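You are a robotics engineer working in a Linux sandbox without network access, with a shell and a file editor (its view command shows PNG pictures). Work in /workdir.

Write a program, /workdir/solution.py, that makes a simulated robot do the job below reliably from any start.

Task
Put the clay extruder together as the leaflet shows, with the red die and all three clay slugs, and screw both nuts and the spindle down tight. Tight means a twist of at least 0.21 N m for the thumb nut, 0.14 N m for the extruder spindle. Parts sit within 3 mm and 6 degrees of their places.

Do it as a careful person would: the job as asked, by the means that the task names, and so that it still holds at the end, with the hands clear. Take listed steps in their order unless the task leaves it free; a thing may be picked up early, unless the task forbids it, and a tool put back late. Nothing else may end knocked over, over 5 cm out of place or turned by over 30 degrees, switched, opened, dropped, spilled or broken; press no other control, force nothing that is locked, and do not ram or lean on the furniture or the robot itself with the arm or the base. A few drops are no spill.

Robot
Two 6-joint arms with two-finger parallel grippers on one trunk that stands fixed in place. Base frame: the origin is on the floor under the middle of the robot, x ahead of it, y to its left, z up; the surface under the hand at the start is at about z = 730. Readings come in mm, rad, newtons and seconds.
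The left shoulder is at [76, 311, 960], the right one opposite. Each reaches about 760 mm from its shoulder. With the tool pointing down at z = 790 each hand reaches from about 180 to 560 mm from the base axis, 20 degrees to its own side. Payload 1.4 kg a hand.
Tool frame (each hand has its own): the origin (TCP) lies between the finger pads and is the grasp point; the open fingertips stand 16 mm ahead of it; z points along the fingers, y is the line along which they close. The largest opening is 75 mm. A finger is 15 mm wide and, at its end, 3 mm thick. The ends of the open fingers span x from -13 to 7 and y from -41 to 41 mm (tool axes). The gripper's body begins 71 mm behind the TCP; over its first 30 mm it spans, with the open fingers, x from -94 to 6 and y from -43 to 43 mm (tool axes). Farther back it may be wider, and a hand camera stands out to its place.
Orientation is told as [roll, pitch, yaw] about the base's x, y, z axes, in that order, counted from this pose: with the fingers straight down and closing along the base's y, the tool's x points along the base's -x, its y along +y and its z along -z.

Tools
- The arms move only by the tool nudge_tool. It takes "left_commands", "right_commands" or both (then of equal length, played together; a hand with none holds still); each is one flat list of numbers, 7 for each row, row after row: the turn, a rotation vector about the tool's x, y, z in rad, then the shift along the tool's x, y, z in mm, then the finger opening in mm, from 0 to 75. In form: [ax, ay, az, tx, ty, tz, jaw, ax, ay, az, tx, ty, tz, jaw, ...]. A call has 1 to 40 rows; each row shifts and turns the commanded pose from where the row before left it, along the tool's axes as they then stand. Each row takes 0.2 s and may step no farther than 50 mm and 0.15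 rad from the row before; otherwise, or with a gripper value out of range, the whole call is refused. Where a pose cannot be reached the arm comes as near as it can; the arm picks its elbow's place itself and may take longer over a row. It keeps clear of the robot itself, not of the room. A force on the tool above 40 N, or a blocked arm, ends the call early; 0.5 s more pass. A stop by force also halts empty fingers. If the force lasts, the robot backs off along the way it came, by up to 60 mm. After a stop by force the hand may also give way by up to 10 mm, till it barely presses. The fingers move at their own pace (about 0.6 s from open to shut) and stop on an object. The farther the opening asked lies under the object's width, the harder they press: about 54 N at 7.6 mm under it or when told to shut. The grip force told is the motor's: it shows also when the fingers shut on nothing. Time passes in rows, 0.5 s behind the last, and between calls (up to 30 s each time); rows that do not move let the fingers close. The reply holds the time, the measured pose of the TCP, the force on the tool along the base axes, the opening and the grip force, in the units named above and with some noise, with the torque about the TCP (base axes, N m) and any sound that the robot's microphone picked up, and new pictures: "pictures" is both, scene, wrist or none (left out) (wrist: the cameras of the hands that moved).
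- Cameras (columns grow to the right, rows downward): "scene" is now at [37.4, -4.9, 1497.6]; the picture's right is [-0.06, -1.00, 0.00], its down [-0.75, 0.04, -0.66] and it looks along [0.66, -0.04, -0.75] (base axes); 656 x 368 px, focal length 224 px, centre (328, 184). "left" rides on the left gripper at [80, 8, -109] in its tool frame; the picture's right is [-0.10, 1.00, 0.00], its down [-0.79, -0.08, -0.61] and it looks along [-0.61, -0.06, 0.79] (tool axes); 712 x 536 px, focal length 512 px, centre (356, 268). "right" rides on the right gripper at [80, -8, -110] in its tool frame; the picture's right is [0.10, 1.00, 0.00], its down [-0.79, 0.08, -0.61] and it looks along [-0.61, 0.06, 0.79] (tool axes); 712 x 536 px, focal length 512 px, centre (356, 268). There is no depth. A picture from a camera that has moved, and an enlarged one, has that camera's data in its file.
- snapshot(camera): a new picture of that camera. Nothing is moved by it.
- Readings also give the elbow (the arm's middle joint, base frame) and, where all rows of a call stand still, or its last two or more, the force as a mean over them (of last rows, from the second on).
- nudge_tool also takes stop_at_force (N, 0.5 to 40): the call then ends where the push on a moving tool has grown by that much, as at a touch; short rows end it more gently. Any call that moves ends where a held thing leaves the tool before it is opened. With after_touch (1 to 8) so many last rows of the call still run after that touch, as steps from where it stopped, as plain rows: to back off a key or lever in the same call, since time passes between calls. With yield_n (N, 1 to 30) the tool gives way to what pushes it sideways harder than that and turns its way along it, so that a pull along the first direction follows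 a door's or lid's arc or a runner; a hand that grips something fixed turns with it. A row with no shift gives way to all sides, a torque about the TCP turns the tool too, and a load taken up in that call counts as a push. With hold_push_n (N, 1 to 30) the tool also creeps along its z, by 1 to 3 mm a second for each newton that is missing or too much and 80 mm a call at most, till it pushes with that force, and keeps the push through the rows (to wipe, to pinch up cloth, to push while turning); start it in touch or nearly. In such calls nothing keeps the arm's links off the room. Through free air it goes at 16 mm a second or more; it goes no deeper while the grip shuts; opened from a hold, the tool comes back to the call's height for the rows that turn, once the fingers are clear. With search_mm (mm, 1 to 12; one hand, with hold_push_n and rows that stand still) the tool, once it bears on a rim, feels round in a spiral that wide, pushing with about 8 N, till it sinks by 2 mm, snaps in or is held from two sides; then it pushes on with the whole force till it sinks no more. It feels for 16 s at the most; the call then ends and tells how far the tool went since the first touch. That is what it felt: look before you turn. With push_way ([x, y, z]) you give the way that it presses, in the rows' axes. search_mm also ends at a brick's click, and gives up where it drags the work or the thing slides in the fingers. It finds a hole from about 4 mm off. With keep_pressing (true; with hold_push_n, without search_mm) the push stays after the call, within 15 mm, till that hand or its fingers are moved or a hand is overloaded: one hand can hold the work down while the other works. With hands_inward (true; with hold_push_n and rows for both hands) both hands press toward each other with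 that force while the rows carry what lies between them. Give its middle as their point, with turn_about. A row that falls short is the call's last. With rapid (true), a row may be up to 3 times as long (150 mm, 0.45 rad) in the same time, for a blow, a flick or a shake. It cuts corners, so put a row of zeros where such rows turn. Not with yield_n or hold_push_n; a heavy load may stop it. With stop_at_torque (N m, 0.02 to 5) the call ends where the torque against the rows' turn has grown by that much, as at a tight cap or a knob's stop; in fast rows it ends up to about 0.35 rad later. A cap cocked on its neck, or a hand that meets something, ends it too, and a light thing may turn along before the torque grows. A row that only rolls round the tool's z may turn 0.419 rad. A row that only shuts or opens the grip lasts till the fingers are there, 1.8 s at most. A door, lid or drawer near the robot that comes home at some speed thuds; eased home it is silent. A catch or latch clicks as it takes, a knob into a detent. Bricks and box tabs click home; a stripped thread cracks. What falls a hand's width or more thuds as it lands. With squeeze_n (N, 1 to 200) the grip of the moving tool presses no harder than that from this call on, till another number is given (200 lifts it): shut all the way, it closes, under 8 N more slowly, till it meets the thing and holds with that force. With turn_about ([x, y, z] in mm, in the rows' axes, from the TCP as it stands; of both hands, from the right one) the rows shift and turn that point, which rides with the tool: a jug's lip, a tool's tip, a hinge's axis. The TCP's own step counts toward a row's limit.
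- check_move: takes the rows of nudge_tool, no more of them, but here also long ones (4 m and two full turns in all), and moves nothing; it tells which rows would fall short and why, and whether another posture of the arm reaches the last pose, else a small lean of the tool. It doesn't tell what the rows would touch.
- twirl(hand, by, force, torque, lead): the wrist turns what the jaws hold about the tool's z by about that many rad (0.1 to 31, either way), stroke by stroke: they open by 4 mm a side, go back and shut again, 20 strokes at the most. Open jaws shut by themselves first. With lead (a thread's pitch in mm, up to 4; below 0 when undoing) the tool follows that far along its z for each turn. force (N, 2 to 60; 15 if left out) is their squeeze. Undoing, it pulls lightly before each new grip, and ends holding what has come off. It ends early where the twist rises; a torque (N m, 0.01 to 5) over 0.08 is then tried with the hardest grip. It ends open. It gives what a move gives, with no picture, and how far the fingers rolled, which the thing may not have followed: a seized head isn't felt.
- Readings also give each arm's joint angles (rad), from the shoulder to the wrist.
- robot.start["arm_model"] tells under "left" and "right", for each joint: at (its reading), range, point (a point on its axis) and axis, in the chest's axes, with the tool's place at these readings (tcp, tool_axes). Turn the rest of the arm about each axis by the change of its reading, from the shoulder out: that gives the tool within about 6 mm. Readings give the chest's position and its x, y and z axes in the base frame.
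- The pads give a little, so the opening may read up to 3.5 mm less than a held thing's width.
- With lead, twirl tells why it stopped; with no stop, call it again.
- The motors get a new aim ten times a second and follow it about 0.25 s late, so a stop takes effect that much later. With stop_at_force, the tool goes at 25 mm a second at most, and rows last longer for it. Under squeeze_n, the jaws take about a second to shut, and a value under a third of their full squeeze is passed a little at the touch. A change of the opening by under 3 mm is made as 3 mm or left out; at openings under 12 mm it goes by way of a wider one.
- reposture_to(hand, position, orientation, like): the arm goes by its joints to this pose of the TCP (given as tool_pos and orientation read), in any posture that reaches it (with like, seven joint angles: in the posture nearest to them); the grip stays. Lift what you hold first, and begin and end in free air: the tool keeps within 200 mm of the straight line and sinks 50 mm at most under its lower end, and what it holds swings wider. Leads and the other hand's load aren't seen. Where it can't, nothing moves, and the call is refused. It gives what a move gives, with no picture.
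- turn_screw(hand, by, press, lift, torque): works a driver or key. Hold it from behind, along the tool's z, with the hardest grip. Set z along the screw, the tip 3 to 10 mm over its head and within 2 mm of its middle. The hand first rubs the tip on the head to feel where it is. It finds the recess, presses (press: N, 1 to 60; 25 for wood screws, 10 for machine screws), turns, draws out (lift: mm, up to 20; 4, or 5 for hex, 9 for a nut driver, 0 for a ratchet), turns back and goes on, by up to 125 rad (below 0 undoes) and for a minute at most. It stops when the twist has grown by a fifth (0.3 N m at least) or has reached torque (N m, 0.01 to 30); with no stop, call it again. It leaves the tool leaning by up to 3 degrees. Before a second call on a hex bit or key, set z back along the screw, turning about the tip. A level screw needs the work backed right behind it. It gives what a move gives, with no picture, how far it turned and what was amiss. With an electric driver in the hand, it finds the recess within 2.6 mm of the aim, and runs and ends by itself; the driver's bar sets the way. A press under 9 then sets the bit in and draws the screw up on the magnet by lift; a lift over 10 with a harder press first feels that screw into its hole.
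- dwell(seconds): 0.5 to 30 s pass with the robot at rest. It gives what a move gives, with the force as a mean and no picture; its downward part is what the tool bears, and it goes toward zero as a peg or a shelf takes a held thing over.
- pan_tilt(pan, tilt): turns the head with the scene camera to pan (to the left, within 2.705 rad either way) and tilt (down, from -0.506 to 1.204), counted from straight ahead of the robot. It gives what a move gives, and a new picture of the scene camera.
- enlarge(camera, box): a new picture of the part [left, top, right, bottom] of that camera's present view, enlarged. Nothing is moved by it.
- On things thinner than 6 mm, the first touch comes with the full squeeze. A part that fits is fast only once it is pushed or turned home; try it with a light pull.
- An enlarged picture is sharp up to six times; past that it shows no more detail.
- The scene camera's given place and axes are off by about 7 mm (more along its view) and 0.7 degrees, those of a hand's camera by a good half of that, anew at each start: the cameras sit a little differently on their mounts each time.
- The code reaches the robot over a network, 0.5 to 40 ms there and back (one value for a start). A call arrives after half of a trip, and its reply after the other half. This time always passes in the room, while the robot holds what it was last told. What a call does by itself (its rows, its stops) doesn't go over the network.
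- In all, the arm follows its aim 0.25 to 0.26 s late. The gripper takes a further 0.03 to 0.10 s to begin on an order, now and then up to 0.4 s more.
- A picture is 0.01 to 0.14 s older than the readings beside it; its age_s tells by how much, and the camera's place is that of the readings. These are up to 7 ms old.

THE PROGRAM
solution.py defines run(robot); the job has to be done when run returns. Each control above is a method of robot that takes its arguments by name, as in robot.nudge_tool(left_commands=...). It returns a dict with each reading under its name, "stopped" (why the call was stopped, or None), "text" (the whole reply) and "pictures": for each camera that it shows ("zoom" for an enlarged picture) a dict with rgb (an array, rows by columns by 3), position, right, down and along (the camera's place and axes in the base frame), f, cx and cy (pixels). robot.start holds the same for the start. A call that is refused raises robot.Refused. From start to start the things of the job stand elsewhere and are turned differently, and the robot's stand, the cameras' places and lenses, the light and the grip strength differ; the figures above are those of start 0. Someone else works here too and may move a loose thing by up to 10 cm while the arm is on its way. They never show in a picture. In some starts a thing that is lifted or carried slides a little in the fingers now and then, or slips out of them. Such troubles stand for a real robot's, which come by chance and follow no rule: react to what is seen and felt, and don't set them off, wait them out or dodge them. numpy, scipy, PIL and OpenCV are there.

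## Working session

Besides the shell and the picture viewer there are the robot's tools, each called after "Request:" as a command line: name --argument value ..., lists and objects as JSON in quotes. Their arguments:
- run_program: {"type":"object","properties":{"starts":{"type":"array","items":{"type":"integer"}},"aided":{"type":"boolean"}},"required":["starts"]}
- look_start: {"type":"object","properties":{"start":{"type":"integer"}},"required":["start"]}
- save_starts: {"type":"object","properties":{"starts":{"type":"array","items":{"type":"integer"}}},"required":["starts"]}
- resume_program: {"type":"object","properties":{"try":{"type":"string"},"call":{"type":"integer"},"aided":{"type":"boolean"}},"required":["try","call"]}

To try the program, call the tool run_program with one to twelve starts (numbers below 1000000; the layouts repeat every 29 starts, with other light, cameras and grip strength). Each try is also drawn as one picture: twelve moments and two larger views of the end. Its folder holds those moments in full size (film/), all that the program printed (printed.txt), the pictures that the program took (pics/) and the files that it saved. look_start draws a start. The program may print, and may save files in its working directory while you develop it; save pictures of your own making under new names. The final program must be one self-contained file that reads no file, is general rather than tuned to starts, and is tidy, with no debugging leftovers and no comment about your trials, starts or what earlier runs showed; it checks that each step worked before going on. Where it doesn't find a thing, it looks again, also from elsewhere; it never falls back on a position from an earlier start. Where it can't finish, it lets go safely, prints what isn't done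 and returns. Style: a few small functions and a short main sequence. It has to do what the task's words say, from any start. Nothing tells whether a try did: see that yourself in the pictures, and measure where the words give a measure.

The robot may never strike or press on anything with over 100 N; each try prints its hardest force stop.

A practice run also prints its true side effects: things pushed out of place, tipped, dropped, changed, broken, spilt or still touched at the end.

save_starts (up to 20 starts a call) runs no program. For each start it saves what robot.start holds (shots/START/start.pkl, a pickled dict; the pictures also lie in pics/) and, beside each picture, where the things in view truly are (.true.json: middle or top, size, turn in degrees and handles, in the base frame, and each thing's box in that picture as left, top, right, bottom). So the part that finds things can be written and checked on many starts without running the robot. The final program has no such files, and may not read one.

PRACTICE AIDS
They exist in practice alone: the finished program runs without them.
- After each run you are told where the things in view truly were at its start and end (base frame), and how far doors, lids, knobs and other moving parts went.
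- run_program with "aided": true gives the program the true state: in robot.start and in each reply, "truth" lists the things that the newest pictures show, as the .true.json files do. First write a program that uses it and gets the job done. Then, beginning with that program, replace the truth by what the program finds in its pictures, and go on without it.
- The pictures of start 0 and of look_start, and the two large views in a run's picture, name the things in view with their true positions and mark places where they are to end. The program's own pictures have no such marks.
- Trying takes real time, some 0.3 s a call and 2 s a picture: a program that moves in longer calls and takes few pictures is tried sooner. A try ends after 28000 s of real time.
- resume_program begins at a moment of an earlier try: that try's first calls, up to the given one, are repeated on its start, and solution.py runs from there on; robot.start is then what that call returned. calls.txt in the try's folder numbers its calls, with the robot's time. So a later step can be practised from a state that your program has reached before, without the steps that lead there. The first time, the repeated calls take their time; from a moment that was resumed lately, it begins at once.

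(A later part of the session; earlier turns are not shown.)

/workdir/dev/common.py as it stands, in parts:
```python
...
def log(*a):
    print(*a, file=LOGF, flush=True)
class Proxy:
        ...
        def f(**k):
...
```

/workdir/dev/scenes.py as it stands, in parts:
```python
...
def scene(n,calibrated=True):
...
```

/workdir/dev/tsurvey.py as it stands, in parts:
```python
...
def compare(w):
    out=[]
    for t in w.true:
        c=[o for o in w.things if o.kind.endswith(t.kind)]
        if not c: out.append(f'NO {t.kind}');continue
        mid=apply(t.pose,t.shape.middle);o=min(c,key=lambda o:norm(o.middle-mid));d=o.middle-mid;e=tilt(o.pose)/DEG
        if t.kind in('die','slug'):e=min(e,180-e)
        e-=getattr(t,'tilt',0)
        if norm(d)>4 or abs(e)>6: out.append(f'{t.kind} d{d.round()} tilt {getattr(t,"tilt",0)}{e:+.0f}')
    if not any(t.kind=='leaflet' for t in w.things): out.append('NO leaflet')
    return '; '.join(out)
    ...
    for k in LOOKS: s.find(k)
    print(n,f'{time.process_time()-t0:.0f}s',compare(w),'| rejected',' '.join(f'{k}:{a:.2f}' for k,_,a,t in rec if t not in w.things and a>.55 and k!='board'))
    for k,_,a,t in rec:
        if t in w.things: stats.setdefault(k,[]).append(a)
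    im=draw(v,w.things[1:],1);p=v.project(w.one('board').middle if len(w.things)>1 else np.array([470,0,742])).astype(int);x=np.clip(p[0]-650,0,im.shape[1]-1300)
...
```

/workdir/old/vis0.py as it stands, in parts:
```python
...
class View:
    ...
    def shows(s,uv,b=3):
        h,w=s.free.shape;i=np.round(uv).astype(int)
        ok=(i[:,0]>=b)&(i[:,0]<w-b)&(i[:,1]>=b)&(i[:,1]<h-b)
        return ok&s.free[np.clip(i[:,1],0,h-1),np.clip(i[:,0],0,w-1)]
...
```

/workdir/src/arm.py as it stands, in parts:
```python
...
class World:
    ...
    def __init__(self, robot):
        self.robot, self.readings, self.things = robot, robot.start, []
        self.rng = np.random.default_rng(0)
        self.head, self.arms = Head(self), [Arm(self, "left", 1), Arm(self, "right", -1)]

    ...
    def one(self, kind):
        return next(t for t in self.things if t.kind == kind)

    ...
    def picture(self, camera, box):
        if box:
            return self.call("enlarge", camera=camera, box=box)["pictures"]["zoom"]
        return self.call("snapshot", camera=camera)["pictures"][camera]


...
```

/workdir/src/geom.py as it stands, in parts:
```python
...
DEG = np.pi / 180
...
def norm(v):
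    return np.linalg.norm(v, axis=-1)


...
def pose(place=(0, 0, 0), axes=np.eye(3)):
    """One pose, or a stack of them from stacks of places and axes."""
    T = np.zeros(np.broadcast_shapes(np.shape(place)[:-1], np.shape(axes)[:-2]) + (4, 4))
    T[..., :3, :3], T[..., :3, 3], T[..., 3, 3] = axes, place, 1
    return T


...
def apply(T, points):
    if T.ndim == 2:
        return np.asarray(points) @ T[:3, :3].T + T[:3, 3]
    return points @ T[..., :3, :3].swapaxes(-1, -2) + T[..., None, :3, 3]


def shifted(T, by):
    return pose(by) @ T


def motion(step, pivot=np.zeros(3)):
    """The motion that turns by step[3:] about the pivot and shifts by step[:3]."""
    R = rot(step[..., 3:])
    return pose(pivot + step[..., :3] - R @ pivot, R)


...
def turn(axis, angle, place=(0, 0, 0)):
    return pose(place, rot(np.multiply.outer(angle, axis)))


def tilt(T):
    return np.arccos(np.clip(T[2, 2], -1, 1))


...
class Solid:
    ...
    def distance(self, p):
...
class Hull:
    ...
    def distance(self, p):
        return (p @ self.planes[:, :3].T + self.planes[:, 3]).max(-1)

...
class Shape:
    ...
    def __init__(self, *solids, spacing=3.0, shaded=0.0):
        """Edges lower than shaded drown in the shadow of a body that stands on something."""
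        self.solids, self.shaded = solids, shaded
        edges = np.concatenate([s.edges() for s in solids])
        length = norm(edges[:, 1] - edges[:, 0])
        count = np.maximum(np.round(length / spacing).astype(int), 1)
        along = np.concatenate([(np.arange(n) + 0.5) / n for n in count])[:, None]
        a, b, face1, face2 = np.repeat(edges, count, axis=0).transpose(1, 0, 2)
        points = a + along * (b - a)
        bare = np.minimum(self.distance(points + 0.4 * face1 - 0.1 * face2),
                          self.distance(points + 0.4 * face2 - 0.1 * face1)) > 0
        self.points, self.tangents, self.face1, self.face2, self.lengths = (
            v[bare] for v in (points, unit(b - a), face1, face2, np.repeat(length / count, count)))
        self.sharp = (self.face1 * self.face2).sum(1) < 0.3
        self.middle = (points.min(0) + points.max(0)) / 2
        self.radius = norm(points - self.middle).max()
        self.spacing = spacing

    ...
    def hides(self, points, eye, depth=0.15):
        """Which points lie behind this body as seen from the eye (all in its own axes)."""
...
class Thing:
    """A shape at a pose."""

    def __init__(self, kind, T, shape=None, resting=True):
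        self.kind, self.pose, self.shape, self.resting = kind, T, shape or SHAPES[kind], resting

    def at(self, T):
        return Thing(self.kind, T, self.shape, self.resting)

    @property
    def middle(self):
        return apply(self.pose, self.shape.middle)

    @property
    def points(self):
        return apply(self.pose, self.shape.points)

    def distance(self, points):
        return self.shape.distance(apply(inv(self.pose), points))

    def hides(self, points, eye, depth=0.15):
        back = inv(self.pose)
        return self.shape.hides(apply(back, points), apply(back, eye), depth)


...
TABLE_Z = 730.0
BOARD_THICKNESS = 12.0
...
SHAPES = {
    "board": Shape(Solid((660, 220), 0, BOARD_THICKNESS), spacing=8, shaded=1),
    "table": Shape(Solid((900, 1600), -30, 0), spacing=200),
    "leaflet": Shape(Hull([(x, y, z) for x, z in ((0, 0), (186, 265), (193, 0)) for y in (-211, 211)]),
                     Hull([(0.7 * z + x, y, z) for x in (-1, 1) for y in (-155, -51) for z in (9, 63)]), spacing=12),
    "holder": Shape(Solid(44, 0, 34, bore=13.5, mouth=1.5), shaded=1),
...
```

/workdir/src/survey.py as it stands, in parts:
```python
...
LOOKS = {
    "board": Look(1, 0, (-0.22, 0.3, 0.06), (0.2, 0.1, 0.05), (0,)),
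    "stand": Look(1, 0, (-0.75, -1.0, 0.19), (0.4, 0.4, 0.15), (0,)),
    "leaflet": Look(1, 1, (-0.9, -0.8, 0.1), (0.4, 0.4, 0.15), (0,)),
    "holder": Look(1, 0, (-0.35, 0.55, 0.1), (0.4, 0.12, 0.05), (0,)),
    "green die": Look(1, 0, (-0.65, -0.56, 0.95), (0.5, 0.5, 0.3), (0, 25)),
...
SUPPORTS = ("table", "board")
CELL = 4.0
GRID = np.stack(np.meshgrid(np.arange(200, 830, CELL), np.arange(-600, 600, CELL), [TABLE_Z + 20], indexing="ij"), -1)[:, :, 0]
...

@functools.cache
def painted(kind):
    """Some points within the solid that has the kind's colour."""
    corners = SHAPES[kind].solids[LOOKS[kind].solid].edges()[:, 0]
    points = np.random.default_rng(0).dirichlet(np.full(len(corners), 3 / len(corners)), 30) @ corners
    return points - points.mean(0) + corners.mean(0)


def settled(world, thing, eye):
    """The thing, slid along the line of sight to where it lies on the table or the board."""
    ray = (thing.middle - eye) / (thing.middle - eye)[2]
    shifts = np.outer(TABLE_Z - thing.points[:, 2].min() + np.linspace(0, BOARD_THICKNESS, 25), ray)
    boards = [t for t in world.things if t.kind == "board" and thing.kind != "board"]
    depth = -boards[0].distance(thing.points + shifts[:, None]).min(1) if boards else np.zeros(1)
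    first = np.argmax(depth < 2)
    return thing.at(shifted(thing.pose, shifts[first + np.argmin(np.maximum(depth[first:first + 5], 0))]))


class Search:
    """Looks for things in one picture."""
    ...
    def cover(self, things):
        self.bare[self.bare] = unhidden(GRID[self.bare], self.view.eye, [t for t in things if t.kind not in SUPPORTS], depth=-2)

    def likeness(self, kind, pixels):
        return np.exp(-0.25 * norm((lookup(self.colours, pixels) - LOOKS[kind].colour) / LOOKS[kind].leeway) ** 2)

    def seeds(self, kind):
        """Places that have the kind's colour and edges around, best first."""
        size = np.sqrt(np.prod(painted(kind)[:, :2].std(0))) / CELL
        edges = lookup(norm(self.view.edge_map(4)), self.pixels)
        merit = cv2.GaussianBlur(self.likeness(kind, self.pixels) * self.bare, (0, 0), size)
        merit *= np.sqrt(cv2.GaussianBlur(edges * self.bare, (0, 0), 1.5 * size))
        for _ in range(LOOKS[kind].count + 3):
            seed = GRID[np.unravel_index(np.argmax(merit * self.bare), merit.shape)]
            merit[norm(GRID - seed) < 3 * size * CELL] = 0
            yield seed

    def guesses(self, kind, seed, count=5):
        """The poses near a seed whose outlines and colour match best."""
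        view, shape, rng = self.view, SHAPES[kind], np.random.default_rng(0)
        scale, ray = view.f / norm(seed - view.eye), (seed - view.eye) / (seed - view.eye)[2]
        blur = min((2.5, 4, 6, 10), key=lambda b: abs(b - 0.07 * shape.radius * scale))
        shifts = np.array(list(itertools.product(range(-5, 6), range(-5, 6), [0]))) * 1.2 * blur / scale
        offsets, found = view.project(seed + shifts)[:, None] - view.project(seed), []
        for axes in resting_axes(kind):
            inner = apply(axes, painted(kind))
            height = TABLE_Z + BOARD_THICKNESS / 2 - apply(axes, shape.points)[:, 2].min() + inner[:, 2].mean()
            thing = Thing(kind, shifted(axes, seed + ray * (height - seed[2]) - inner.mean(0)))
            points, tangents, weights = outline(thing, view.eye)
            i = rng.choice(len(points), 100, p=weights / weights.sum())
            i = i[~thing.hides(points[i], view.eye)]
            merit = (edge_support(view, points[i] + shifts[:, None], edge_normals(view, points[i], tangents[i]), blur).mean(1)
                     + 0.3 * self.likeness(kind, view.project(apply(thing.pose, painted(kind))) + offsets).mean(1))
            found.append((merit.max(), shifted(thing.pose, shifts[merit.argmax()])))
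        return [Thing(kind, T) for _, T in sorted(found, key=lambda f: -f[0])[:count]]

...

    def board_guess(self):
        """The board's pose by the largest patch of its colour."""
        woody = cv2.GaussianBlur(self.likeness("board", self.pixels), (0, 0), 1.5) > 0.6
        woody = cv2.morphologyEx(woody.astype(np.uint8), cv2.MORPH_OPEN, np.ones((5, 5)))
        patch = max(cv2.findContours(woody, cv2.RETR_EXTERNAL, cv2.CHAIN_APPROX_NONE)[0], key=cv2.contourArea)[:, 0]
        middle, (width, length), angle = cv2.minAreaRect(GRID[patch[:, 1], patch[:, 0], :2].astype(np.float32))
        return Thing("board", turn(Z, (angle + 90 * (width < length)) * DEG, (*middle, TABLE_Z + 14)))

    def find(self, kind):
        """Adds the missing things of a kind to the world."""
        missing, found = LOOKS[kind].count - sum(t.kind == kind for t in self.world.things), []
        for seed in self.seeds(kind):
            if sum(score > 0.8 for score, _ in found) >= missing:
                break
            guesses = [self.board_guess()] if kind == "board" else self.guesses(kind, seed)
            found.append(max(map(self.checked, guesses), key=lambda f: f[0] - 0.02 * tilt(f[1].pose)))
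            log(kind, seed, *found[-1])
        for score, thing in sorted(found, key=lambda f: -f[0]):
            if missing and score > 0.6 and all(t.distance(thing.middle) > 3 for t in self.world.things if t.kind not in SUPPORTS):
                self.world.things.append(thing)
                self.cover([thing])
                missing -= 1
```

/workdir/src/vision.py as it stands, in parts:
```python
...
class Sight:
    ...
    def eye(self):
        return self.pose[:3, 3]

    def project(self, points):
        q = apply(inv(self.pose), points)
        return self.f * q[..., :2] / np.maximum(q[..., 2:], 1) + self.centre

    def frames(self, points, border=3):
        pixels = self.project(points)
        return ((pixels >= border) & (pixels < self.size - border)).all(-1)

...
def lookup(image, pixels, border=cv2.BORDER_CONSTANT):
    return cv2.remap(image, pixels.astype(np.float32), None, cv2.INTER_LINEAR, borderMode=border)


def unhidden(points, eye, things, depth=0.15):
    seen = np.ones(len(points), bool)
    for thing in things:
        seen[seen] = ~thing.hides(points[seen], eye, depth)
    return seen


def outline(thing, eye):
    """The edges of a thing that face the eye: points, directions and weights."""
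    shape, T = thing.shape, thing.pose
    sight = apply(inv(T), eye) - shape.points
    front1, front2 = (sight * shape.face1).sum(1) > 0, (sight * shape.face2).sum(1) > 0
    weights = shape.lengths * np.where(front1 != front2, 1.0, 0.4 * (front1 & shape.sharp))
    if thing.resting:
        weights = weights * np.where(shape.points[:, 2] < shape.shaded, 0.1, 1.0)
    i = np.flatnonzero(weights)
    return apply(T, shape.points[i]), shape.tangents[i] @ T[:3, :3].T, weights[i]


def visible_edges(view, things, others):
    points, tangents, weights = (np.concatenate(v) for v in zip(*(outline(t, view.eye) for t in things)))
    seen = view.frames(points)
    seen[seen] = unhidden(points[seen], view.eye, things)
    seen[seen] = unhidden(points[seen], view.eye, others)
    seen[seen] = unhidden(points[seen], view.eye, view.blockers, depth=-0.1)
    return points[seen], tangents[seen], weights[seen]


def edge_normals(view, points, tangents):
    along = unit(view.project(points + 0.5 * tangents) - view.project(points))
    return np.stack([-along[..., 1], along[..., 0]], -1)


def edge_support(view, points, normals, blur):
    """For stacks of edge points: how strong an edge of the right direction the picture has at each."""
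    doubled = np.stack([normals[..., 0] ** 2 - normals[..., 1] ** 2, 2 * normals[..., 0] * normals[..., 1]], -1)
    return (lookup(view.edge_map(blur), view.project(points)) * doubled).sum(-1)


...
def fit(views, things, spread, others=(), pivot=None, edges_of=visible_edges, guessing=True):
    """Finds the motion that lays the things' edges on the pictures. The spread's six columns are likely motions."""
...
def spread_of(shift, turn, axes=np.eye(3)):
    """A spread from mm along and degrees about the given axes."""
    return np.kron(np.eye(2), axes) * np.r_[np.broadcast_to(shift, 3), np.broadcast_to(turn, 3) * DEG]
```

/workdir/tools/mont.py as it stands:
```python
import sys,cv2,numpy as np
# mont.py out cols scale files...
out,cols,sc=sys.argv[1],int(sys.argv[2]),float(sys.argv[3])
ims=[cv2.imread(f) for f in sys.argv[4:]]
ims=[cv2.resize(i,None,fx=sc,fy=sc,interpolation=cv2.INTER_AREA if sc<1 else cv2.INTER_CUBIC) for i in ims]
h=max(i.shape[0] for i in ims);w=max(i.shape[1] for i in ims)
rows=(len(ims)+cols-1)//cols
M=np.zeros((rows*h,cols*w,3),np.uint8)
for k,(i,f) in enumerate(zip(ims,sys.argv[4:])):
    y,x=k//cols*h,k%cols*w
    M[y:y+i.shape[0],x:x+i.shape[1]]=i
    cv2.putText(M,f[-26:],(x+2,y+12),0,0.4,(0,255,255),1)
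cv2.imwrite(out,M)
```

View /tmp/m.png

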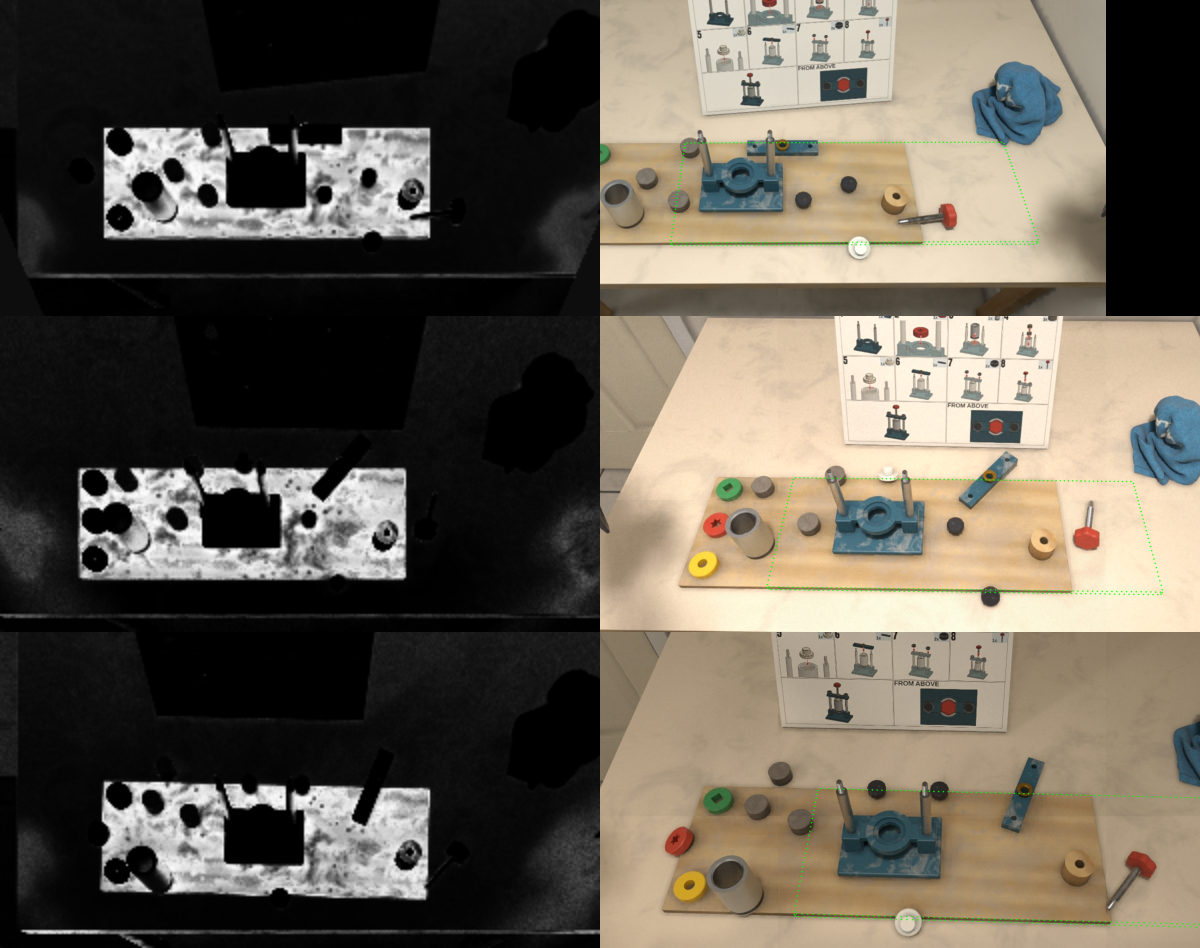

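```bash
cd /workdir && python - <<'E'
s=open('src/survey.py').read()
a=s.index('    def board_guess(self):');b=s.index('    def find(')
s=s[:a]+'''    def board_guess(self):
        """The pose at which the board covers the most of its colour."""
        woody, yaws = self.likeness("board", self.pixels), np.arange(0, 180, 3) * DEG
        offsets = np.mgrid[-90:91, -90:91, 1:2][..., 0].transpose(1, 2, 0) * CELL
        shapes = [np.float32(Thing("board", turn(Z, yaw)).distance(offsets) < 0) for yaw in yaws]
        covers = np.array([cv2.filter2D(woody, -1, shape / shape.sum(), borderType=cv2.BORDER_CONSTANT) for shape in shapes])
        k, i, j = np.unravel_index(covers.argmax(), covers.shape)
        return Thing("board", turn(Z, yaws[k], GRID[i, j] - SHAPES["board"].middle))

'''+s[b:]
s=s.replace("if sum(score > 0.8 for score, _ in found) >= missing:","if sum(score > 0.78 or kind == 'board' for score, _ in found) >= missing:")
open('src/survey.py','w').write(s)
E
export OMP_NUM_THREADS=1; (python dev/tsurvey.py 0 1 2 3 4 5 6 > /tmp/o1 2>&1 &  python dev/tsurvey.py 7 8 9 10 11 14 24 > /tmp/o2 2>&1; wait); cat /tmp/o1 /tmp/o2
```

```text
0 19s slug d[-234. -542.   -2.] tilt 0+64; slug d[-356. -535.   -2.] tilt 0+64; slug d[-284. -610.   -2.] tilt 0+64; piston d[1. 1. 0.] tilt 26+123; NO yoke; nut d[-1. -0.  5.] tilt 0+52; nut d[-1.  0.  6.] tilt 0+62 | rejected leaflet:0.72 leaflet:0.72 yoke:0.55 yoke:0.57 yoke:0.59
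1 18s slug d[-146. -781.   -2.] tilt 0+69; slug d[-226. -779.   -2.] tilt 0+69; slug d[-219. -853.   -2.] tilt 0+69; NO piston; NO yoke; nut d[-2.  0.  6.] tilt 49+129 | rejected leaflet:0.69 leaflet:0.69 yoke:0.56 nut:0.74 nut:0.75 nut:0.76
2 20s NO stand; NO barrel; slug d[-146.  174.   -4.] tilt 0+90; slug d[-167.   73.   -4.] tilt 0+90; piston d[ 3.  1. -4.] tilt 32+113; yoke d[-126.  204.   -9.] tilt 0+166; NO nut; NO nut; die d[  7.   4. -12.] tilt 0+1; NO board; holder d[ 10.  -4. -12.] tilt 0+0 | rejected slug:0.95 slug:0.59 slug:0.94 nut:0.57 nut:0.57
Traceback (most recent call last):
  File "/workdir/dev/tsurvey.py", line 25, in <module>
    im=draw(v,w.things[1:],1);p=v.project(w.one('board').middle if len(w.things)>1 else np.array([470,0,742])).astype(int);x=np.clip(p[0]-650,0,im.shape[1]-1300)
                                          ~~~~~^^^^^^^^^
  File "/workdir/src/arm.py", line 26, in one
    return next(t for t in self.things if t.kind == kind)
StopIteration
7 23s barrel d[1. 1. 0.] tilt 0+179; slug d[-284. -221.   -2.] tilt 0+74; slug d[-310.  -87.   -2.] tilt 0+74; slug d[-206. -119.   -2.] tilt 0+74; NO piston; NO yoke; nut d[-3.  0.  2.] tilt 47-20 | rejected leaflet:0.69 yoke:0.58 yoke:0.58 piston:0.57 piston:0.55 nut:0.83
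8 19s slug d[103.  53. -12.] tilt 0+0; slug d[ 75. -21. -12.] tilt 0+0; piston d[ 1. -0.  0.] tilt 28+118; NO yoke; nut d[-1. -0.  6.] tilt 0+69; nut d[-2.  0.  6.] tilt 0+64; NO spindle | rejected leaflet:0.69 spindle:0.56 yoke:0.56 yoke:0.56 yoke:0.57 yoke:0.56 slug:0.64 slug:0.62
9 18s slug d[151.  32.   0.] tilt 0+1; slug d[69. -2.  0.] tilt 0+1; piston d[104. 119.   2.] tilt 30+16; yoke d[-3. -0. -2.] tilt 25+139 | rejected spindle:0.66 piston:0.62 piston:0.56 slug:0.57 nut:0.71 nut:0.73 nut:0.71
10 19s slug d[-334. -576.   -4.] tilt 0+90; slug d[-222. -582.   -4.] tilt 0+90; slug d[-306. -646.   -4.] tilt 0+90; piston d[-4. -0.  4.] tilt 0+143; NO yoke | rejected leaflet:0.71 slug:0.59 slug:0.60 nut:0.74 nut:0.75 nut:0.71
11 18s slug d[84.  9.  0.] tilt 0+0; piston d[-2.  1.  1.] tilt 0+179; yoke d[-5.  0.  3.] tilt 0+163; nut d[-1.  0.  3.] tilt 21+10; nut d[-11.   2.  10.] tilt 48+21 | rejected spindle:0.59 slug:0.63 slug:0.57 slug:0.86 nut:0.65 nut:0.65 nut:0.59
14 16s slug d[138.  44.   1.] tilt 0+3; piston d[-3.  0.  1.] tilt 0+180; nut d[-1.  0.  1.] tilt 50+11 | rejected leaflet:0.76 leaflet:0.76 spindle:0.66 slug:0.96 nut:0.84
24 11s slug d[-177. -599.   -4.] tilt 0+90; slug d[-287. -557.   -4.] tilt 0+90; slug d[-335. -613.   -4.] tilt 0+90; NO piston; yoke d[-5.  3.  3.] tilt 0+165; nut d[-1.  0.  6.] tilt 0+62 | rejected piston:0.58 piston:0.56 piston:0.57 nut:0.72 nut:0.64 nut:0.72
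{'board': (0.63, 0.7), 'stand': (0.76, 0.82), 'leaflet': (0.69, 0.76), 'holder': (0.84, 0.94), 'green die': (0.88, 0.92), 'yellow die': (0.86, 0.91), 'spindle': (0.66, 0.81), 'die': (0.85, 0.92), 'barrel': (0.74, 0.8), 'slug': (0.6, 0.68), 'nut': (0.63, 0.75), 'piston': (0.63, 0.82), 'yoke': (0.81, 0.82)}
```

```bash
cd /workdir && python - <<'E'
s=open('src/vision.py').read()
s=s.replace('''def outline(thing, eye):
    """The edges of a thing that face the eye: points, directions and weights."""''','''def outline(thing, eye, bevels=0.0):
    """The edges of a thing that face the eye: points, directions and weights. Blunt creases get the weight bevels."""''')
s=s.replace("0.4 * (front1 & shape.sharp))","front1 * np.select([shape.bend > 70 * DEG, shape.bend > 40 * DEG], [0.4, bevels]))")
s=s.replace('''def visible_edges(view, things, others):
    points, tangents, weights = (np.concatenate(v) for v in zip(*(outline(t, view.eye) for t in things)))''','''def visible_edges(view, things, others, bevels=0.0):
    points, tangents, weights = (np.concatenate(v) for v in zip(*(outline(t, view.eye, bevels) for t in things)))''')
open('src/vision.py','w').write(s)
s=open('src/geom.py').read()
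s=s.replace("self.sharp = (self.face1 * self.face2).sum(1) < 0.3","self.bend = np.arccos(np.clip((self.face1 * self.face2).sum(1), -1, 1))")
open('src/geom.py','w').write(s)
s=open('src/survey.py').read()
a=s.index('            points, tangents, weights = outline(thing, view.eye)');b=s.index('    def board_guess')
s=s[:a]+'''            points, tangents, weights = outline(thing, view.eye, BEVELS)
            i = rng.choice(len(points), 120, p=weights / weights.sum())
            i = i[~thing.hides(points[i], view.eye)]
            support = edge_support(view, points[i] + shifts[:, None], edge_normals(view, points[i], tangents[i]), blur)
            merit = ((support - 0.25).sum(1) / 120 * weights.sum() / girth(kind) - oddness(thing)
                     + 0.3 * self.likeness(kind, view.project(apply(thing.pose, painted(kind))) + offsets).mean(1))
            found.append((merit.max(), shifted(thing.pose, shifts[merit.argmax()])))
        return [Thing(kind, T) for _, T in sorted(found, key=lambda f: -f[0])[:count]]

    def evidence(self, thing):
        """How much the edges and the colour in the picture speak for a thing."""
        view, others, inner = self.view, [t for t in self.world.things if t is not thing], apply(thing.pose, painted(thing.kind))
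        points, tangents, weights = visible_edges(view, [thing], others, BEVELS)
        seen = view.frames(inner) & unhidden(inner, view.eye, [t for t in others if t.kind not in SUPPORTS] + view.blockers)
        if not len(points):
            return 0.0
        support = edge_support(view, points[None], edge_normals(view, points, tangents), 1.5)[0]
        colour = self.likeness(thing.kind, view.project(inner)[None])[0] @ seen / (seen.sum() + 3)
        return (support - 0.25) @ weights / girth(thing.kind) * min(colour / 0.6, 1)

    def polished(self, thing):
        """The thing, laid onto the picture."""
        others = [t for t in self.world.things if t is not thing]
        size, loose = thing.shape.radius / 30, len(LOOKS[thing.kind].tilts) > 1
        for share in (1, 0.3):
            thing = settled(self.world, thing, self.view.eye)
            lean = (3 + 3 / size) * loose + 0.01
            spread = spread_of([2 + size, 2 + size, 0.01], [lean, lean, 3 + 3 * loose]) * share
            found = fit([self.view], [thing], spread, others, edges_of=functools.partial(visible_edges, bevels=BEVELS), guessing=share * size > 2)
            thing = thing.at(found.move @ thing.pose)
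        return thing

'''+s[b:]
a=s.index('    def find(')
s=s[:a]+'''    def find(self, kind):
        """Adds the missing things of a kind to the world."""
        missing, found = LOOKS[kind].count - sum(t.kind == kind for t in self.world.things), []
        for seed in self.seeds(kind):
            if sum(score > SURE or kind == "board" for score, _ in found) >= missing:
                break
            tries = [self.polished(t) for t in ([self.board_guess()] if kind == "board" else self.guesses(kind, seed))]
            score, thing = max(((self.evidence(t), t) for t in tries), key=lambda f: f[0] - oddness(f[1]))
            log(kind, seed, score, thing)
            if all(t.distance(thing.middle) > 3 for t in self.world.things + [t for _, t in found] if t.kind not in SUPPORTS):
                found.append((score, thing))
        things = [thing for score, thing in sorted(found, key=lambda f: -f[0])[:missing] if score > LIKELY]
        self.world.things += things
        self.cover(things)
'''
s=s.replace('''def settled(''','''@functools.cache
def girth(kind):
    """How much outline a thing of this kind usually shows."""
    return outline(Thing(kind, np.eye(4)), np.array([-400, 200, 800]), BEVELS)[2].sum()


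def oddness(thing):
    """Things mostly stand upright, except the spindle."""
    return 0.0 if thing.kind == "spindle" else 0.04 * min(tilt(thing.pose), 0.5) + 0.03 * tilt(thing.pose)


def settled(''').replace('CELL = 4.0','BEVELS, LIKELY, SURE = 0.25, 0.12, 0.45\nCELL = 4.0')
open('src/survey.py','w').write(s)
s=open('dev/tsurvey.py').read()
s=s.replace("a>.55 and k!='board'","a>.1").replace("w.one('board').middle if len(w.things)>1 else np.array([470,0,742])","w.true[0].middle")
s=s.replace("if t in w.things: stats","if t in w.things and any(norm(t.middle-o.middle)<10 for o in w.true) or k=='leaflet': stats").replace("out.append(f'{t.kind} d{d.round()} tilt {getattr(t,\"tilt\",0)}{e:+.0f}')","out.append(f'{t.kind} d{norm(d):.0f} tilt {getattr(t,\"tilt\",0)}{e:+.0f}')")
open('dev/tsurvey.py','w').write(s)
E
cat > tools/ts.sh <<'E'
export OMP_NUM_THREADS=1; cd /workdir; (python dev/tsurvey.py ${1:-0 1 2 3 4 5 6} > /tmp/o1 2>&1 &  python dev/tsurvey.py ${2:-7 8 9 10 11 14 24} > /tmp/o2 2>&1; wait); cat /tmp/o1 /tmp/o2 | cut -c1-400
E
chmod +x tools/ts.sh; tools/ts.sh
```

```text
0 20s slug d589 tilt 0+47; slug d641 tilt 0+47; slug d672 tilt 0+47; yoke d576 tilt 0+90; nut d2 tilt 0+7; nut d3 tilt 0+12 | rejected leaflet:0.31 leaflet:0.31 spindle:0.14 spindle:0.14 spindle:0.14 yoke:0.11 yoke:0.16 yoke:0.11
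1 19s die d10 tilt 0+17; slug d624 tilt 0+90; slug d653 tilt 0+90; slug d717 tilt 0+90; piston d296 tilt 27+22; yoke d476 tilt 0+96; nut d4 tilt 49-35; NO holder | rejected leaflet:0.25 leaflet:0.25 holder:0.47 yoke:0.12 yoke:0.11 yoke:0.13 piston:0.11 slug:0.11
2 21s die d13 tilt 0+28; NO barrel; slug d227 tilt 0+90; slug d181 tilt 0+90; slug d13 tilt 27+20; NO yoke; nut d11 tilt 49-33; die d11 tilt 0+24; NO holder | rejected leaflet:0.25 holder:0.49 spindle:0.13 spindle:0.12 spindle:0.45 yoke:0.12 piston:0.12 slug:0.42 slug:0.49 nut:0.57 nut:0.58
3 19s die d12 tilt 0+30; barrel d23 tilt 0+90; slug d604 tilt 0+90; slug d628 tilt 0+90; slug d720 tilt 0+90; piston d345 tilt 26+22; yoke d372 tilt 0+23; nut d2 tilt 0+6; die d12 tilt 0+25; NO holder | rejected leaflet:0.26 holder:0.52 spindle:0.12 yoke:0.14 yoke:0.11 yoke:0.13
4 22s die d11 tilt 0+28; slug d194 tilt 0+14; slug d15 tilt 27-13; slug d102 tilt 0+14; nut d3 tilt 21-16; die d12 tilt 0+28; NO holder | rejected leaflet:0.25 leaflet:0.25 holder:0.48 holder:0.48 spindle:0.11 spindle:0.11 spindle:0.12 piston:0.11 piston:0.14 slug:0.51 nut:0.62 nut:0.62
5 28s die d14 tilt 18-8; slug d80 tilt 0+8; slug d56 tilt 0+8; slug d8 tilt 24-16; yoke d484 tilt 0+91; nut d6 tilt 50-12; die d11 tilt 0+27; NO holder | rejected leaflet:0.31 leaflet:0.31 holder:0.54 holder:0.54 yoke:0.11 yoke:0.12 yoke:0.12 slug:0.54 slug:0.23 nut:0.63 nut:0.63
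6 25s die d9 tilt 0+16; slug d122 tilt 0+0; slug d151 tilt 0+0; nut d2 tilt 0+8; die d11 tilt 0+26 | rejected leaflet:0.25 leaflet:0.25 spindle:0.13 spindle:0.14 spindle:0.13 slug:0.10
{'board': (0.26, 0.43), 'stand': (0.34, 0.37), 'leaflet': (-0.1, 0.25), 'holder': (0.46, 0.46), 'green die': (0.62, 0.68), 'yellow die': (0.69, 0.69), 'spindle': (0.36, 0.45), 'die': (0.68, 0.68), 'barrel': (0.37, 0.39), 'piston': (0.35, 0.48), 'nut': (0.2, 0.61), 'yoke': (0.46, 0.51), 'slug': (0.49, 0.54)}
7 21s die d13 tilt 0+29; slug d333 tilt 0+78; slug d313 tilt 0+78; slug d219 tilt 0+78; NO piston; yoke d432 tilt 0+94; nut d2 tilt 0+8; nut d2 tilt 47-13; die d11 tilt 0+24 | rejected leaflet:0.26 holder:0.38 holder:0.38 spindle:0.10 yoke:0.13 yoke:0.13 yoke:0.15 piston:0.11 piston:0.11 piston:0.11
8 20s die d13 tilt 28-16; slug d116 tilt 0+1; slug d79 tilt 0+1; NO yoke | rejected leaflet:0.27 piston:0.16 slug:0.24
9 18s slug d154 tilt 0+1; slug d69 tilt 0+1; piston d179 tilt 30+17; nut d2 tilt 0+9 | rejected holder:0.56 spindle:0.13 spindle:0.31 piston:0.11 piston:0.11 slug:0.11
10 19s slug d666 tilt 0+90; slug d623 tilt 0+90; slug d715 tilt 0+90; yoke d437 tilt 0+88; nut d4 tilt 20-12; die d11 tilt 0+27; NO holder | rejected leaflet:0.27 holder:0.47 holder:0.47 spindle:0.12 yoke:0.11 yoke:0.11 yoke:0.10 slug:0.17 nut:0.63 nut:0.63
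11 21s slug d85 tilt 0+0; nut d4 tilt 21-15; nut d7 tilt 48-7; die d12 tilt 0+29 | rejected holder:0.49 spindle:0.11 spindle:0.11 spindle:0.29 slug:0.20 slug:0.15 slug:0.53 nut:0.54 nut:0.54 nut:0.35
14 31s die d12 tilt 0+29; slug d145 tilt 0+0; nut d11 tilt 50-31; nut d2 tilt 90-63; die d10 tilt 0+26; NO holder | rejected leaflet:0.29 leaflet:0.29 holder:0.48 spindle:0.10 spindle:0.14 spindle:0.40 yoke:0.11 yoke:0.10 barrel:0.14 slug:0.51 slug:0.54 slug:0.19 nut:0.37 nut:0.33
24 25s slug d625 tilt 0+90; slug d627 tilt 0+90; slug d699 tilt 0+90; piston d364 tilt 34+11; NO holder | rejected leaflet:0.26 holder:0.48 spindle:0.14 piston:0.12 piston:0.10 piston:0.15 slug:0.17 nut:0.59
{'board': (0.36, 0.41), 'stand': (0.33, 0.39), 'leaflet': (-0.1, 0.02), 'holder': (0.38, 0.41), 'green die': (0.68, 0.68), 'spindle': (0.33, 0.37), 'barrel': (0.39, 0.41), 'nut': (0.35, 0.59), 'yellow die': (0.68, 0.68), 'piston': (0.37, 0.49), 'slug': (0.51, 0.56), 'die': (0.6, 0.67), 'yoke': (0.47, 0.57)}
```

```bash
cd /workdir && python tools/mont.py /tmp/m.png 1 1 /tmp/s1.png /tmp/s14.png
```

```text
(no output)
```

View /tmp/m.png

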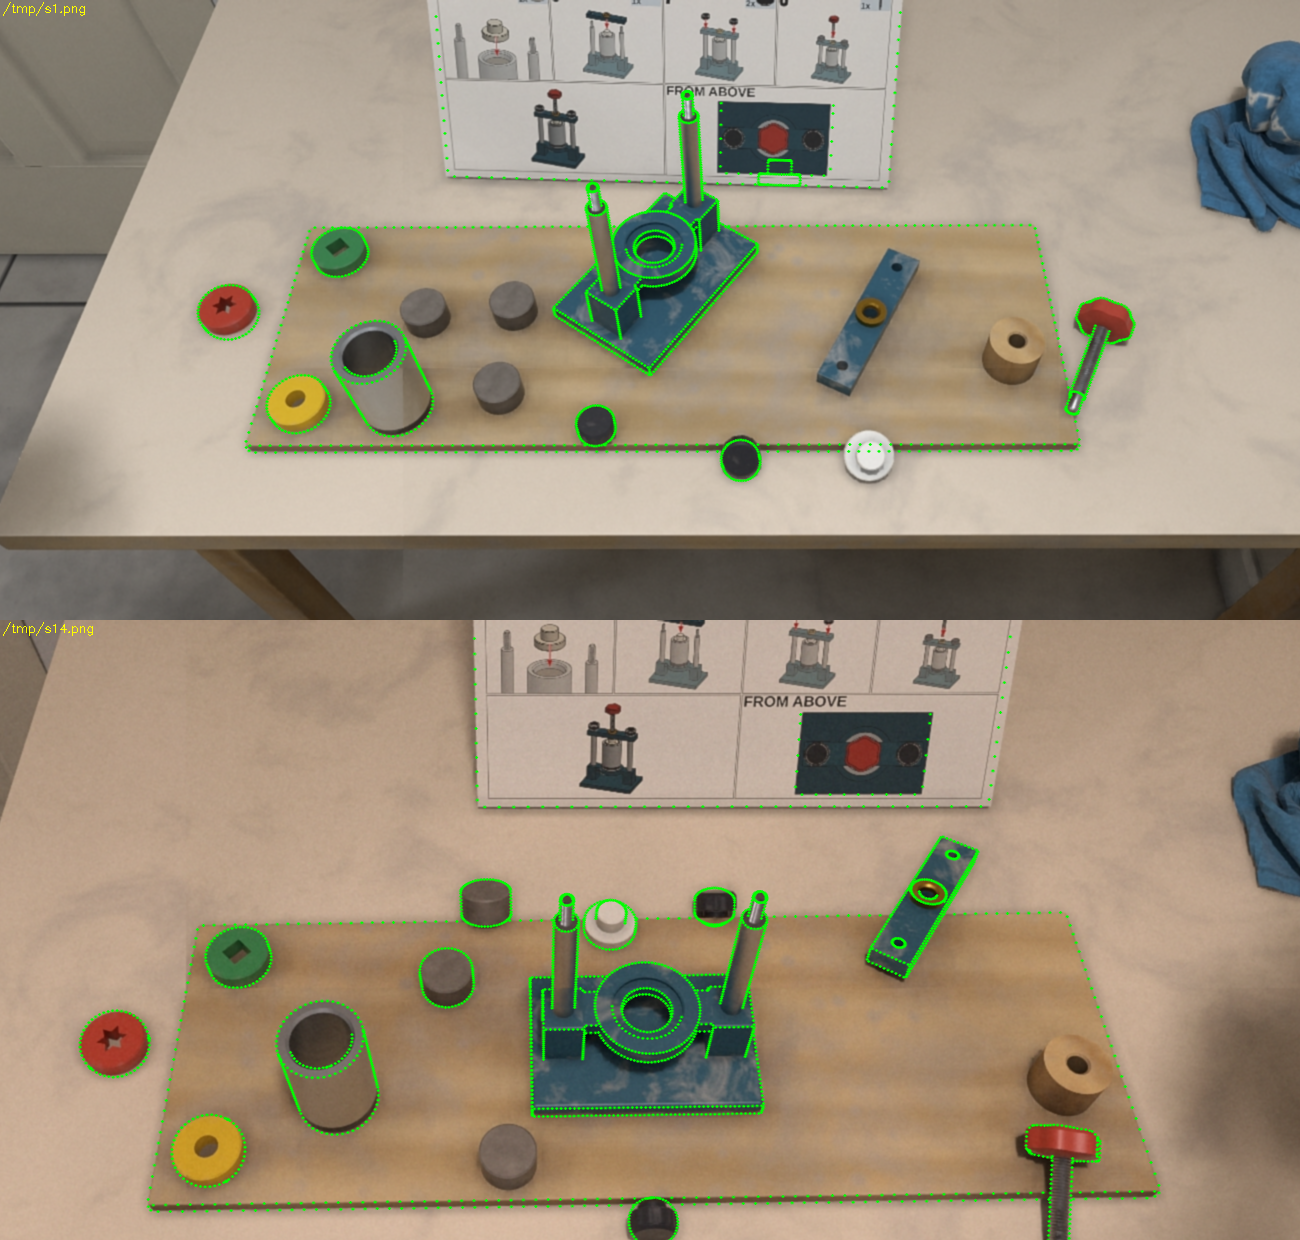

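```bash
cd /workdir && cat > /tmp/a.py <<'E'
import sys;sys.path.insert(0,'/workdir/dev')
from scenes import *
import survey
w,v=scene(1);w.things=[Thing('table',pose((600,0,730)))];s=Search(w,v)
survey.log=lambda k,seed,sc,t:print(k,seed,round(sc,2),t.middle,tilt(t.pose)/DEG,[(o.kind,o.distance(t.middle)) for o in w.things if o.distance(t.middle)<4])
for k in ['board','stand','leaflet','holder','die','slug']: s.find(k)
print(w.one('leaflet').shape.solids[1].planes,w.one('leaflet').shape.solids[0].planes)
E
OMP_NUM_THREADS=1 python /tmp/a.py
```

```text
board [512. -80. 750.] 0.45 [519.85  64.94 736.  ] 0.0009104366108193752 []
stand [ 692. -496.  750.] -0.07 [ 697.71 -492.29  822.  ] 0.00019302271995121943 []
stand [580.  68. 750.] 0.35 [566.27  73.98 834.  ] 0.001108456991546648 []
stand [ 728. -584.  750.] -0.12 [ 730.26 -530.36  822.  ] 0.0001401177558732104 []
stand [ 820. -572.  750.] -0.12 [ 788.52 -557.84  822.  ] 7.811445662713399e-05 []
leaflet [756.  -4. 750.] 0.25 [789.77  68.61 862.5 ] 0.00021300240877602863 []
leaflet [756. -56. 750.] 0.25 [789.77  68.61 862.5 ] 0.000274347112536312 []
leaflet [ 728. -472.  750.] -0.01 [ 752.52 -360.5   862.5 ] 6.86956271410707e-05 []
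leaflet [704.  -4. 750.] 0.25 [789.77  68.61 862.5 ] 0.0002691378386919873 []
holder [ 512. -236.  750.] -0.07 [ 497.15 -225.64  759.  ] 1.6444841801656834e-05 []
holder [ 484. -228.  750.] 0.47 [ 485.19 -220.21  759.  ] 2.4979263396123047e-05 []
holder [248. 284. 750.] -0.03 [262.26 283.45 747.  ] 4.255185926090537e-05 []
holder [ 492. -248.  750.] -0.16 [ 481.95 -235.85  759.  ] 7.917571076845593e-06 []
die [ 524. -308.  750.] 0.53 [ 524.81 -307.84  738.32] 3.7122377393987156 []
slug [252. 256. 750.] -0.05 [252.76 245.58 751.18] 70.40154131160557 []
slug [ 252. -308.  750.] 0.02 [ 240.79 -306.48  751.19] 69.82790286928059 []
slug [ 312. -592.  750.] 0.21 [ 309.28 -585.66  751.26] 68.61677875673765 []
slug [ 280. -436.  750.] 0.11 [ 272.2  -425.07  749.24] 87.87236085270747 []
slug [256. 224. 750.] -0.14 [267.89 226.4  751.19] 69.79705609021559 []
slug [ 260. -400.  750.] 0.17 [ 253.78 -393.96  749.03] 89.82155306405193 []
[[  -0.82   -0.      0.57   -0.82]
 [   0.     -1.     -0.   -155.  ]
 [   0.      0.     -1.      9.  ]
 [  -0.     -0.      1.    -63.  ]
 [   0.      1.     -0.     51.  ]
 [   0.82    0.     -0.57   -0.82]] [[  -0.82   -0.      0.57    0.  ]
 [   0.     -1.     -0.   -211.  ]
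 [  -0.     -0.     -1.      0.  ]
 [   0.      1.      0.   -211.  ]
 [   1.      0.      0.03 -192.93]]
```

```bash
cd /workdir && python - <<'E'
s=open('src/survey.py').read()
a=s.index('def oddness(');b=s.index('    def likeness(')
s=s[:a]+'''def oddness(thing):
    """Things mostly stand upright, except the spindle."""
    return 0.0 if thing.kind == "spindle" else 0.03 * tilt(thing.pose)


def ground(world, points):
    """The height of the table or the board under each point."""
    level = points * [1, 1, 0] + (TABLE_Z + BOARD_THICKNESS / 2) * Z
    return TABLE_Z + BOARD_THICKNESS * sum(np.clip(-t.distance(level) / 2, 0, 1) for t in world.things if t.kind == "board")


def rested(world, thing, eye, tipping):
    """The thing, slid along the line of sight, and tipped by steps of so many degrees, till it lies on the ground."""
    ray, around = (thing.middle - eye) / (thing.middle - eye)[2], np.linspace(0, 2 * np.pi, 16, endpoint=False)
    tips = np.r_[np.zeros((1, 6)), np.c_[np.zeros((16, 3)), np.cos(around), np.sin(around), np.zeros(16)]] * DEG
    for share in (0, 1, 1, 1, 0.6, 0.6, 0.3, 0.3, 0.15, 0.15, 0.07, 0.03):
        poses = motion(tips[:17 if tipping else 1] * share * tipping, thing.middle) @ thing.pose
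        points = apply(poses, thing.shape.points)
        rise = ((TABLE_Z if thing.kind == "board" else ground(world, points)) - points[..., 2]).max(1)
        thing = thing.at(shifted(poses[rise.argmin()], 0.6 * rise.min() * ray))
    return thing


class Search:
    """Looks for things in one picture."""

    def __init__(self, world, view):
        self.world, self.view, self.pixels = world, view, view.project(GRID)
        self.bare = view.frames(GRID) & world.table_top
        self.cover(view.blockers + world.things)
        wood = np.multiply.outer(ground(world, GRID) > TABLE_Z, LOOKS["board"].colour)
        self.colours = view.colours - np.median((lookup(view.colours, self.pixels) - wood)[self.bare], axis=0).astype(np.float32)

    def table_top(self):
        """Which cells of the grid lie over the table."""
        plain = (abs(lookup(self.colours, self.pixels)) < [0.25, 0.1, 0.05]).all(-1)
        plain = cv2.morphologyEx(plain.astype(np.uint8), cv2.MORPH_OPEN, np.ones((5, 5)))
        patch = max(cv2.findContours(plain, cv2.RETR_EXTERNAL, cv2.CHAIN_APPROX_SIMPLE)[0], key=lambda c: cv2.contourArea(cv2.convexHull(c)))
        return cv2.erode(cv2.fillConvexPoly(np.zeros_like(plain), cv2.convexHull(patch), 1), np.ones((5, 5))) > 0

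    def cover(self, things):
        self.bare[self.bare] = unhidden(GRID[self.bare], self.view.eye, [t for t in things if t.kind not in SUPPORTS], depth=-2)

'''+s[b:]
a=s.index('    def polished(');b=s.index('    def board_guess')
s=s[:a]+'''    def polished(self, thing, tipping, leaning):
        """The thing, laid onto the picture and onto the ground."""
        others, size = [t for t in self.world.things if t is not thing], thing.shape.radius / 30
        for share in (1, 0.3):
            thing = rested(self.world, thing, self.view.eye, tipping)
            spread = spread_of([2 + size, 2 + size, 0.01], [leaning, leaning, 4]) * share
            found = fit([self.view], [thing.in_the_air()], spread, others, edges_of=functools.partial(visible_edges, bevels=BEVELS), guessing=share * size > 2)
            thing = thing.at(found.move @ thing.pose)
        return thing

    def best_of(self, guesses):
        """The evidence for the best pose near these guesses, and the thing at that pose. Steady poses are preferred."""
        tries = [(self.polished(t, 0, 0.01), 0.0) for t in guesses if len(LOOKS[t.kind].tilts) == 1]
        if not tries:
            tries = [(self.polished(t, 8, 1), 0.0) for t in guesses] + [(self.polished(t, 0, 5), 0.1) for t in guesses[:3]]
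        scores = [self.evidence(thing) - oddness(thing) - doubt for thing, doubt in tries]
        return max(scores), tries[np.argmax(scores)][0]

'''+s[b:]
a=s.index('    def find(')
s=s[:a]+'''    def find(self, kind):
        """Adds the missing things of a kind to the world."""
        def add(thing):
            if missing(self.world, kind) and all(t.distance(thing.middle) > 3 for t in self.world.things if t.kind not in SUPPORTS):
                self.world.things.append(thing)
                self.cover([thing])

        unsure = []
        for seed in self.seeds(kind):
            if not missing(self.world, kind):
                return
            score, thing = self.best_of([self.board_guess()] if kind == "board" else self.guesses(kind, seed))
            log(kind, seed, score, thing)
            if score > SURE:
                add(thing)
            elif score > LIKELY:
                unsure.append((score, thing))
        for _, thing in sorted(unsure, key=lambda f: -f[0]):
            add(thing)
'''
s=s.replace('''def ground(''','''def missing(world, kind):
    return LOOKS[kind].count - sum(t.kind == kind for t in world.things)


def ground(''')
s=s.replace("0.25, 0.12, 0.45","0.25, 0.15, 0.3").replace("visible_edges(view, [thing], others, BEVELS)","visible_edges(view, [thing.in_the_air()], others, BEVELS)")
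s=s.replace("thing = Thing(kind, shifted(axes, seed + ray * (height - seed[2]) - inner.mean(0)))","thing = Thing(kind, shifted(axes, seed + ray * (height - seed[2]) - inner.mean(0)), resting=False)").replace("outline(Thing(kind, np.eye(4)),","outline(Thing(kind, np.eye(4), resting=False),")
s=s.replace("count=5","count=6").replace("range(LOOKS[kind].count + 3)","range(LOOKS[kind].count + 5)")
open('src/survey.py','w').write(s)
s=open('src/geom.py').read()
s=s.replace('''    @property
    def middle(self):
        return apply''','''    def in_the_air(self):
        return Thing(self.kind, self.pose, self.shape, False)

    @property
    def middle(self):
        return apply''')
open('src/geom.py','w').write(s)
s=open('src/arm.py').read()
s=s.replace("self.robot, self.readings, self.things = robot, robot.start, []","self.robot, self.readings, self.things, self.table_top = robot, robot.start, [], True")
open('src/arm.py','w').write(s)
s=open('dev/tsurvey.py').read()
s=s.replace("    s=Search(w,v)\n","    w.table_top=Search(w,v).table_top();s=Search(w,v)\n").replace(" or k=='leaflet': stats"," or k=='leaflet' and t in w.things: stats")
open('dev/tsurvey.py','w').write(s)
E
tools/ts.sh
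```

```text
0 29s NO yoke | rejected yoke:0.10 yoke:0.10 yoke:0.11
1 56s NO stand; NO die; NO barrel; NO slug; NO slug; NO slug; piston d295 tilt 27+22; NO yoke; NO nut; NO nut; NO die; NO die; NO leaflet | rejected die:0.42 yoke:0.14 piston:0.15 nut:0.14 nut:0.14
2 42s NO yoke; nut d11 tilt 49-16 | rejected board:0.29 board:0.29 board:0.29 board:0.29 board:0.29 leaflet:0.25 spindle:0.13 yoke:0.11 nut:0.29 nut:0.29
3 43s NO piston; NO yoke | rejected leaflet:0.26 leaflet:0.26 leaflet:0.26 piston:0.13 piston:0.11
4 30s nut d4 tilt 21-21 | rejected leaflet:0.25 leaflet:0.25
5 31s NO yoke; nut d178 tilt 50-50 | rejected spindle:0.11 yoke:0.14 yoke:0.12 yoke:0.14 yoke:0.13 nut:0.24 nut:0.29
6 32s piston d0 tilt 0+7 | rejected leaflet:0.25 leaflet:0.25 leaflet:0.25
{'board': (0.29, 0.42), 'stand': (0.34, 0.38), 'leaflet': (0.25, 0.26), 'holder': (0.47, 0.49), 'green die': (0.46, 0.69), 'yellow die': (0.68, 0.69), 'spindle': (0.37, 0.43), 'die': (0.66, 0.68), 'barrel': (0.37, 0.38), 'piston': (0.38, 0.46), 'slug': (0.46, 0.57), 'nut': (0.44, 0.5), 'yoke': (0.48, 0.52)}
7 47s NO piston; NO yoke; NO nut; NO nut; NO spindle; NO holder; NO leaflet | rejected spindle:0.10 piston:0.11
8 35s NO yoke | rejected leaflet:0.27 leaflet:0.27
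9 29s slug d1 tilt 0+9; NO piston | rejected 
10 35s NO yoke; nut d4 tilt 20-20 | rejected leaflet:0.27 leaflet:0.27 yoke:0.14 yoke:0.14 yoke:0.12
11 33s slug d1 tilt 0+12; nut d4 tilt 21-21 | rejected spindle:0.26 nut:0.16 nut:0.22 nut:0.19
14 37s nut d10 tilt 50-18; nut d6 tilt 90-90 | rejected leaflet:0.29 leaflet:0.29 leaflet:0.29 yoke:0.11 nut:0.24 nut:0.26 nut:0.25
24 48s NO stand; NO die; NO barrel; NO slug; NO slug; NO slug; NO piston; nut d188 tilt 0+1; nut d3 tilt 21-20; NO die; NO die; NO leaflet | rejected die:0.13 nut:0.15 nut:0.10 nut:0.23
{'board': (0.35, 0.4), 'stand': (0.36, 0.39), 'green die': (0.68, 0.69), 'yellow die': (0.67, 0.69), 'die': (0.43, 0.67), 'barrel': (0.37, 0.39), 'slug': (0.46, 0.58), 'leaflet': (0.27, 0.29), 'holder': (0.38, 0.48), 'spindle': (0.29, 0.36), 'piston': (0.37, 0.5), 'nut': (0.26, 0.46), 'yoke': (0.38, 0.57)}
```

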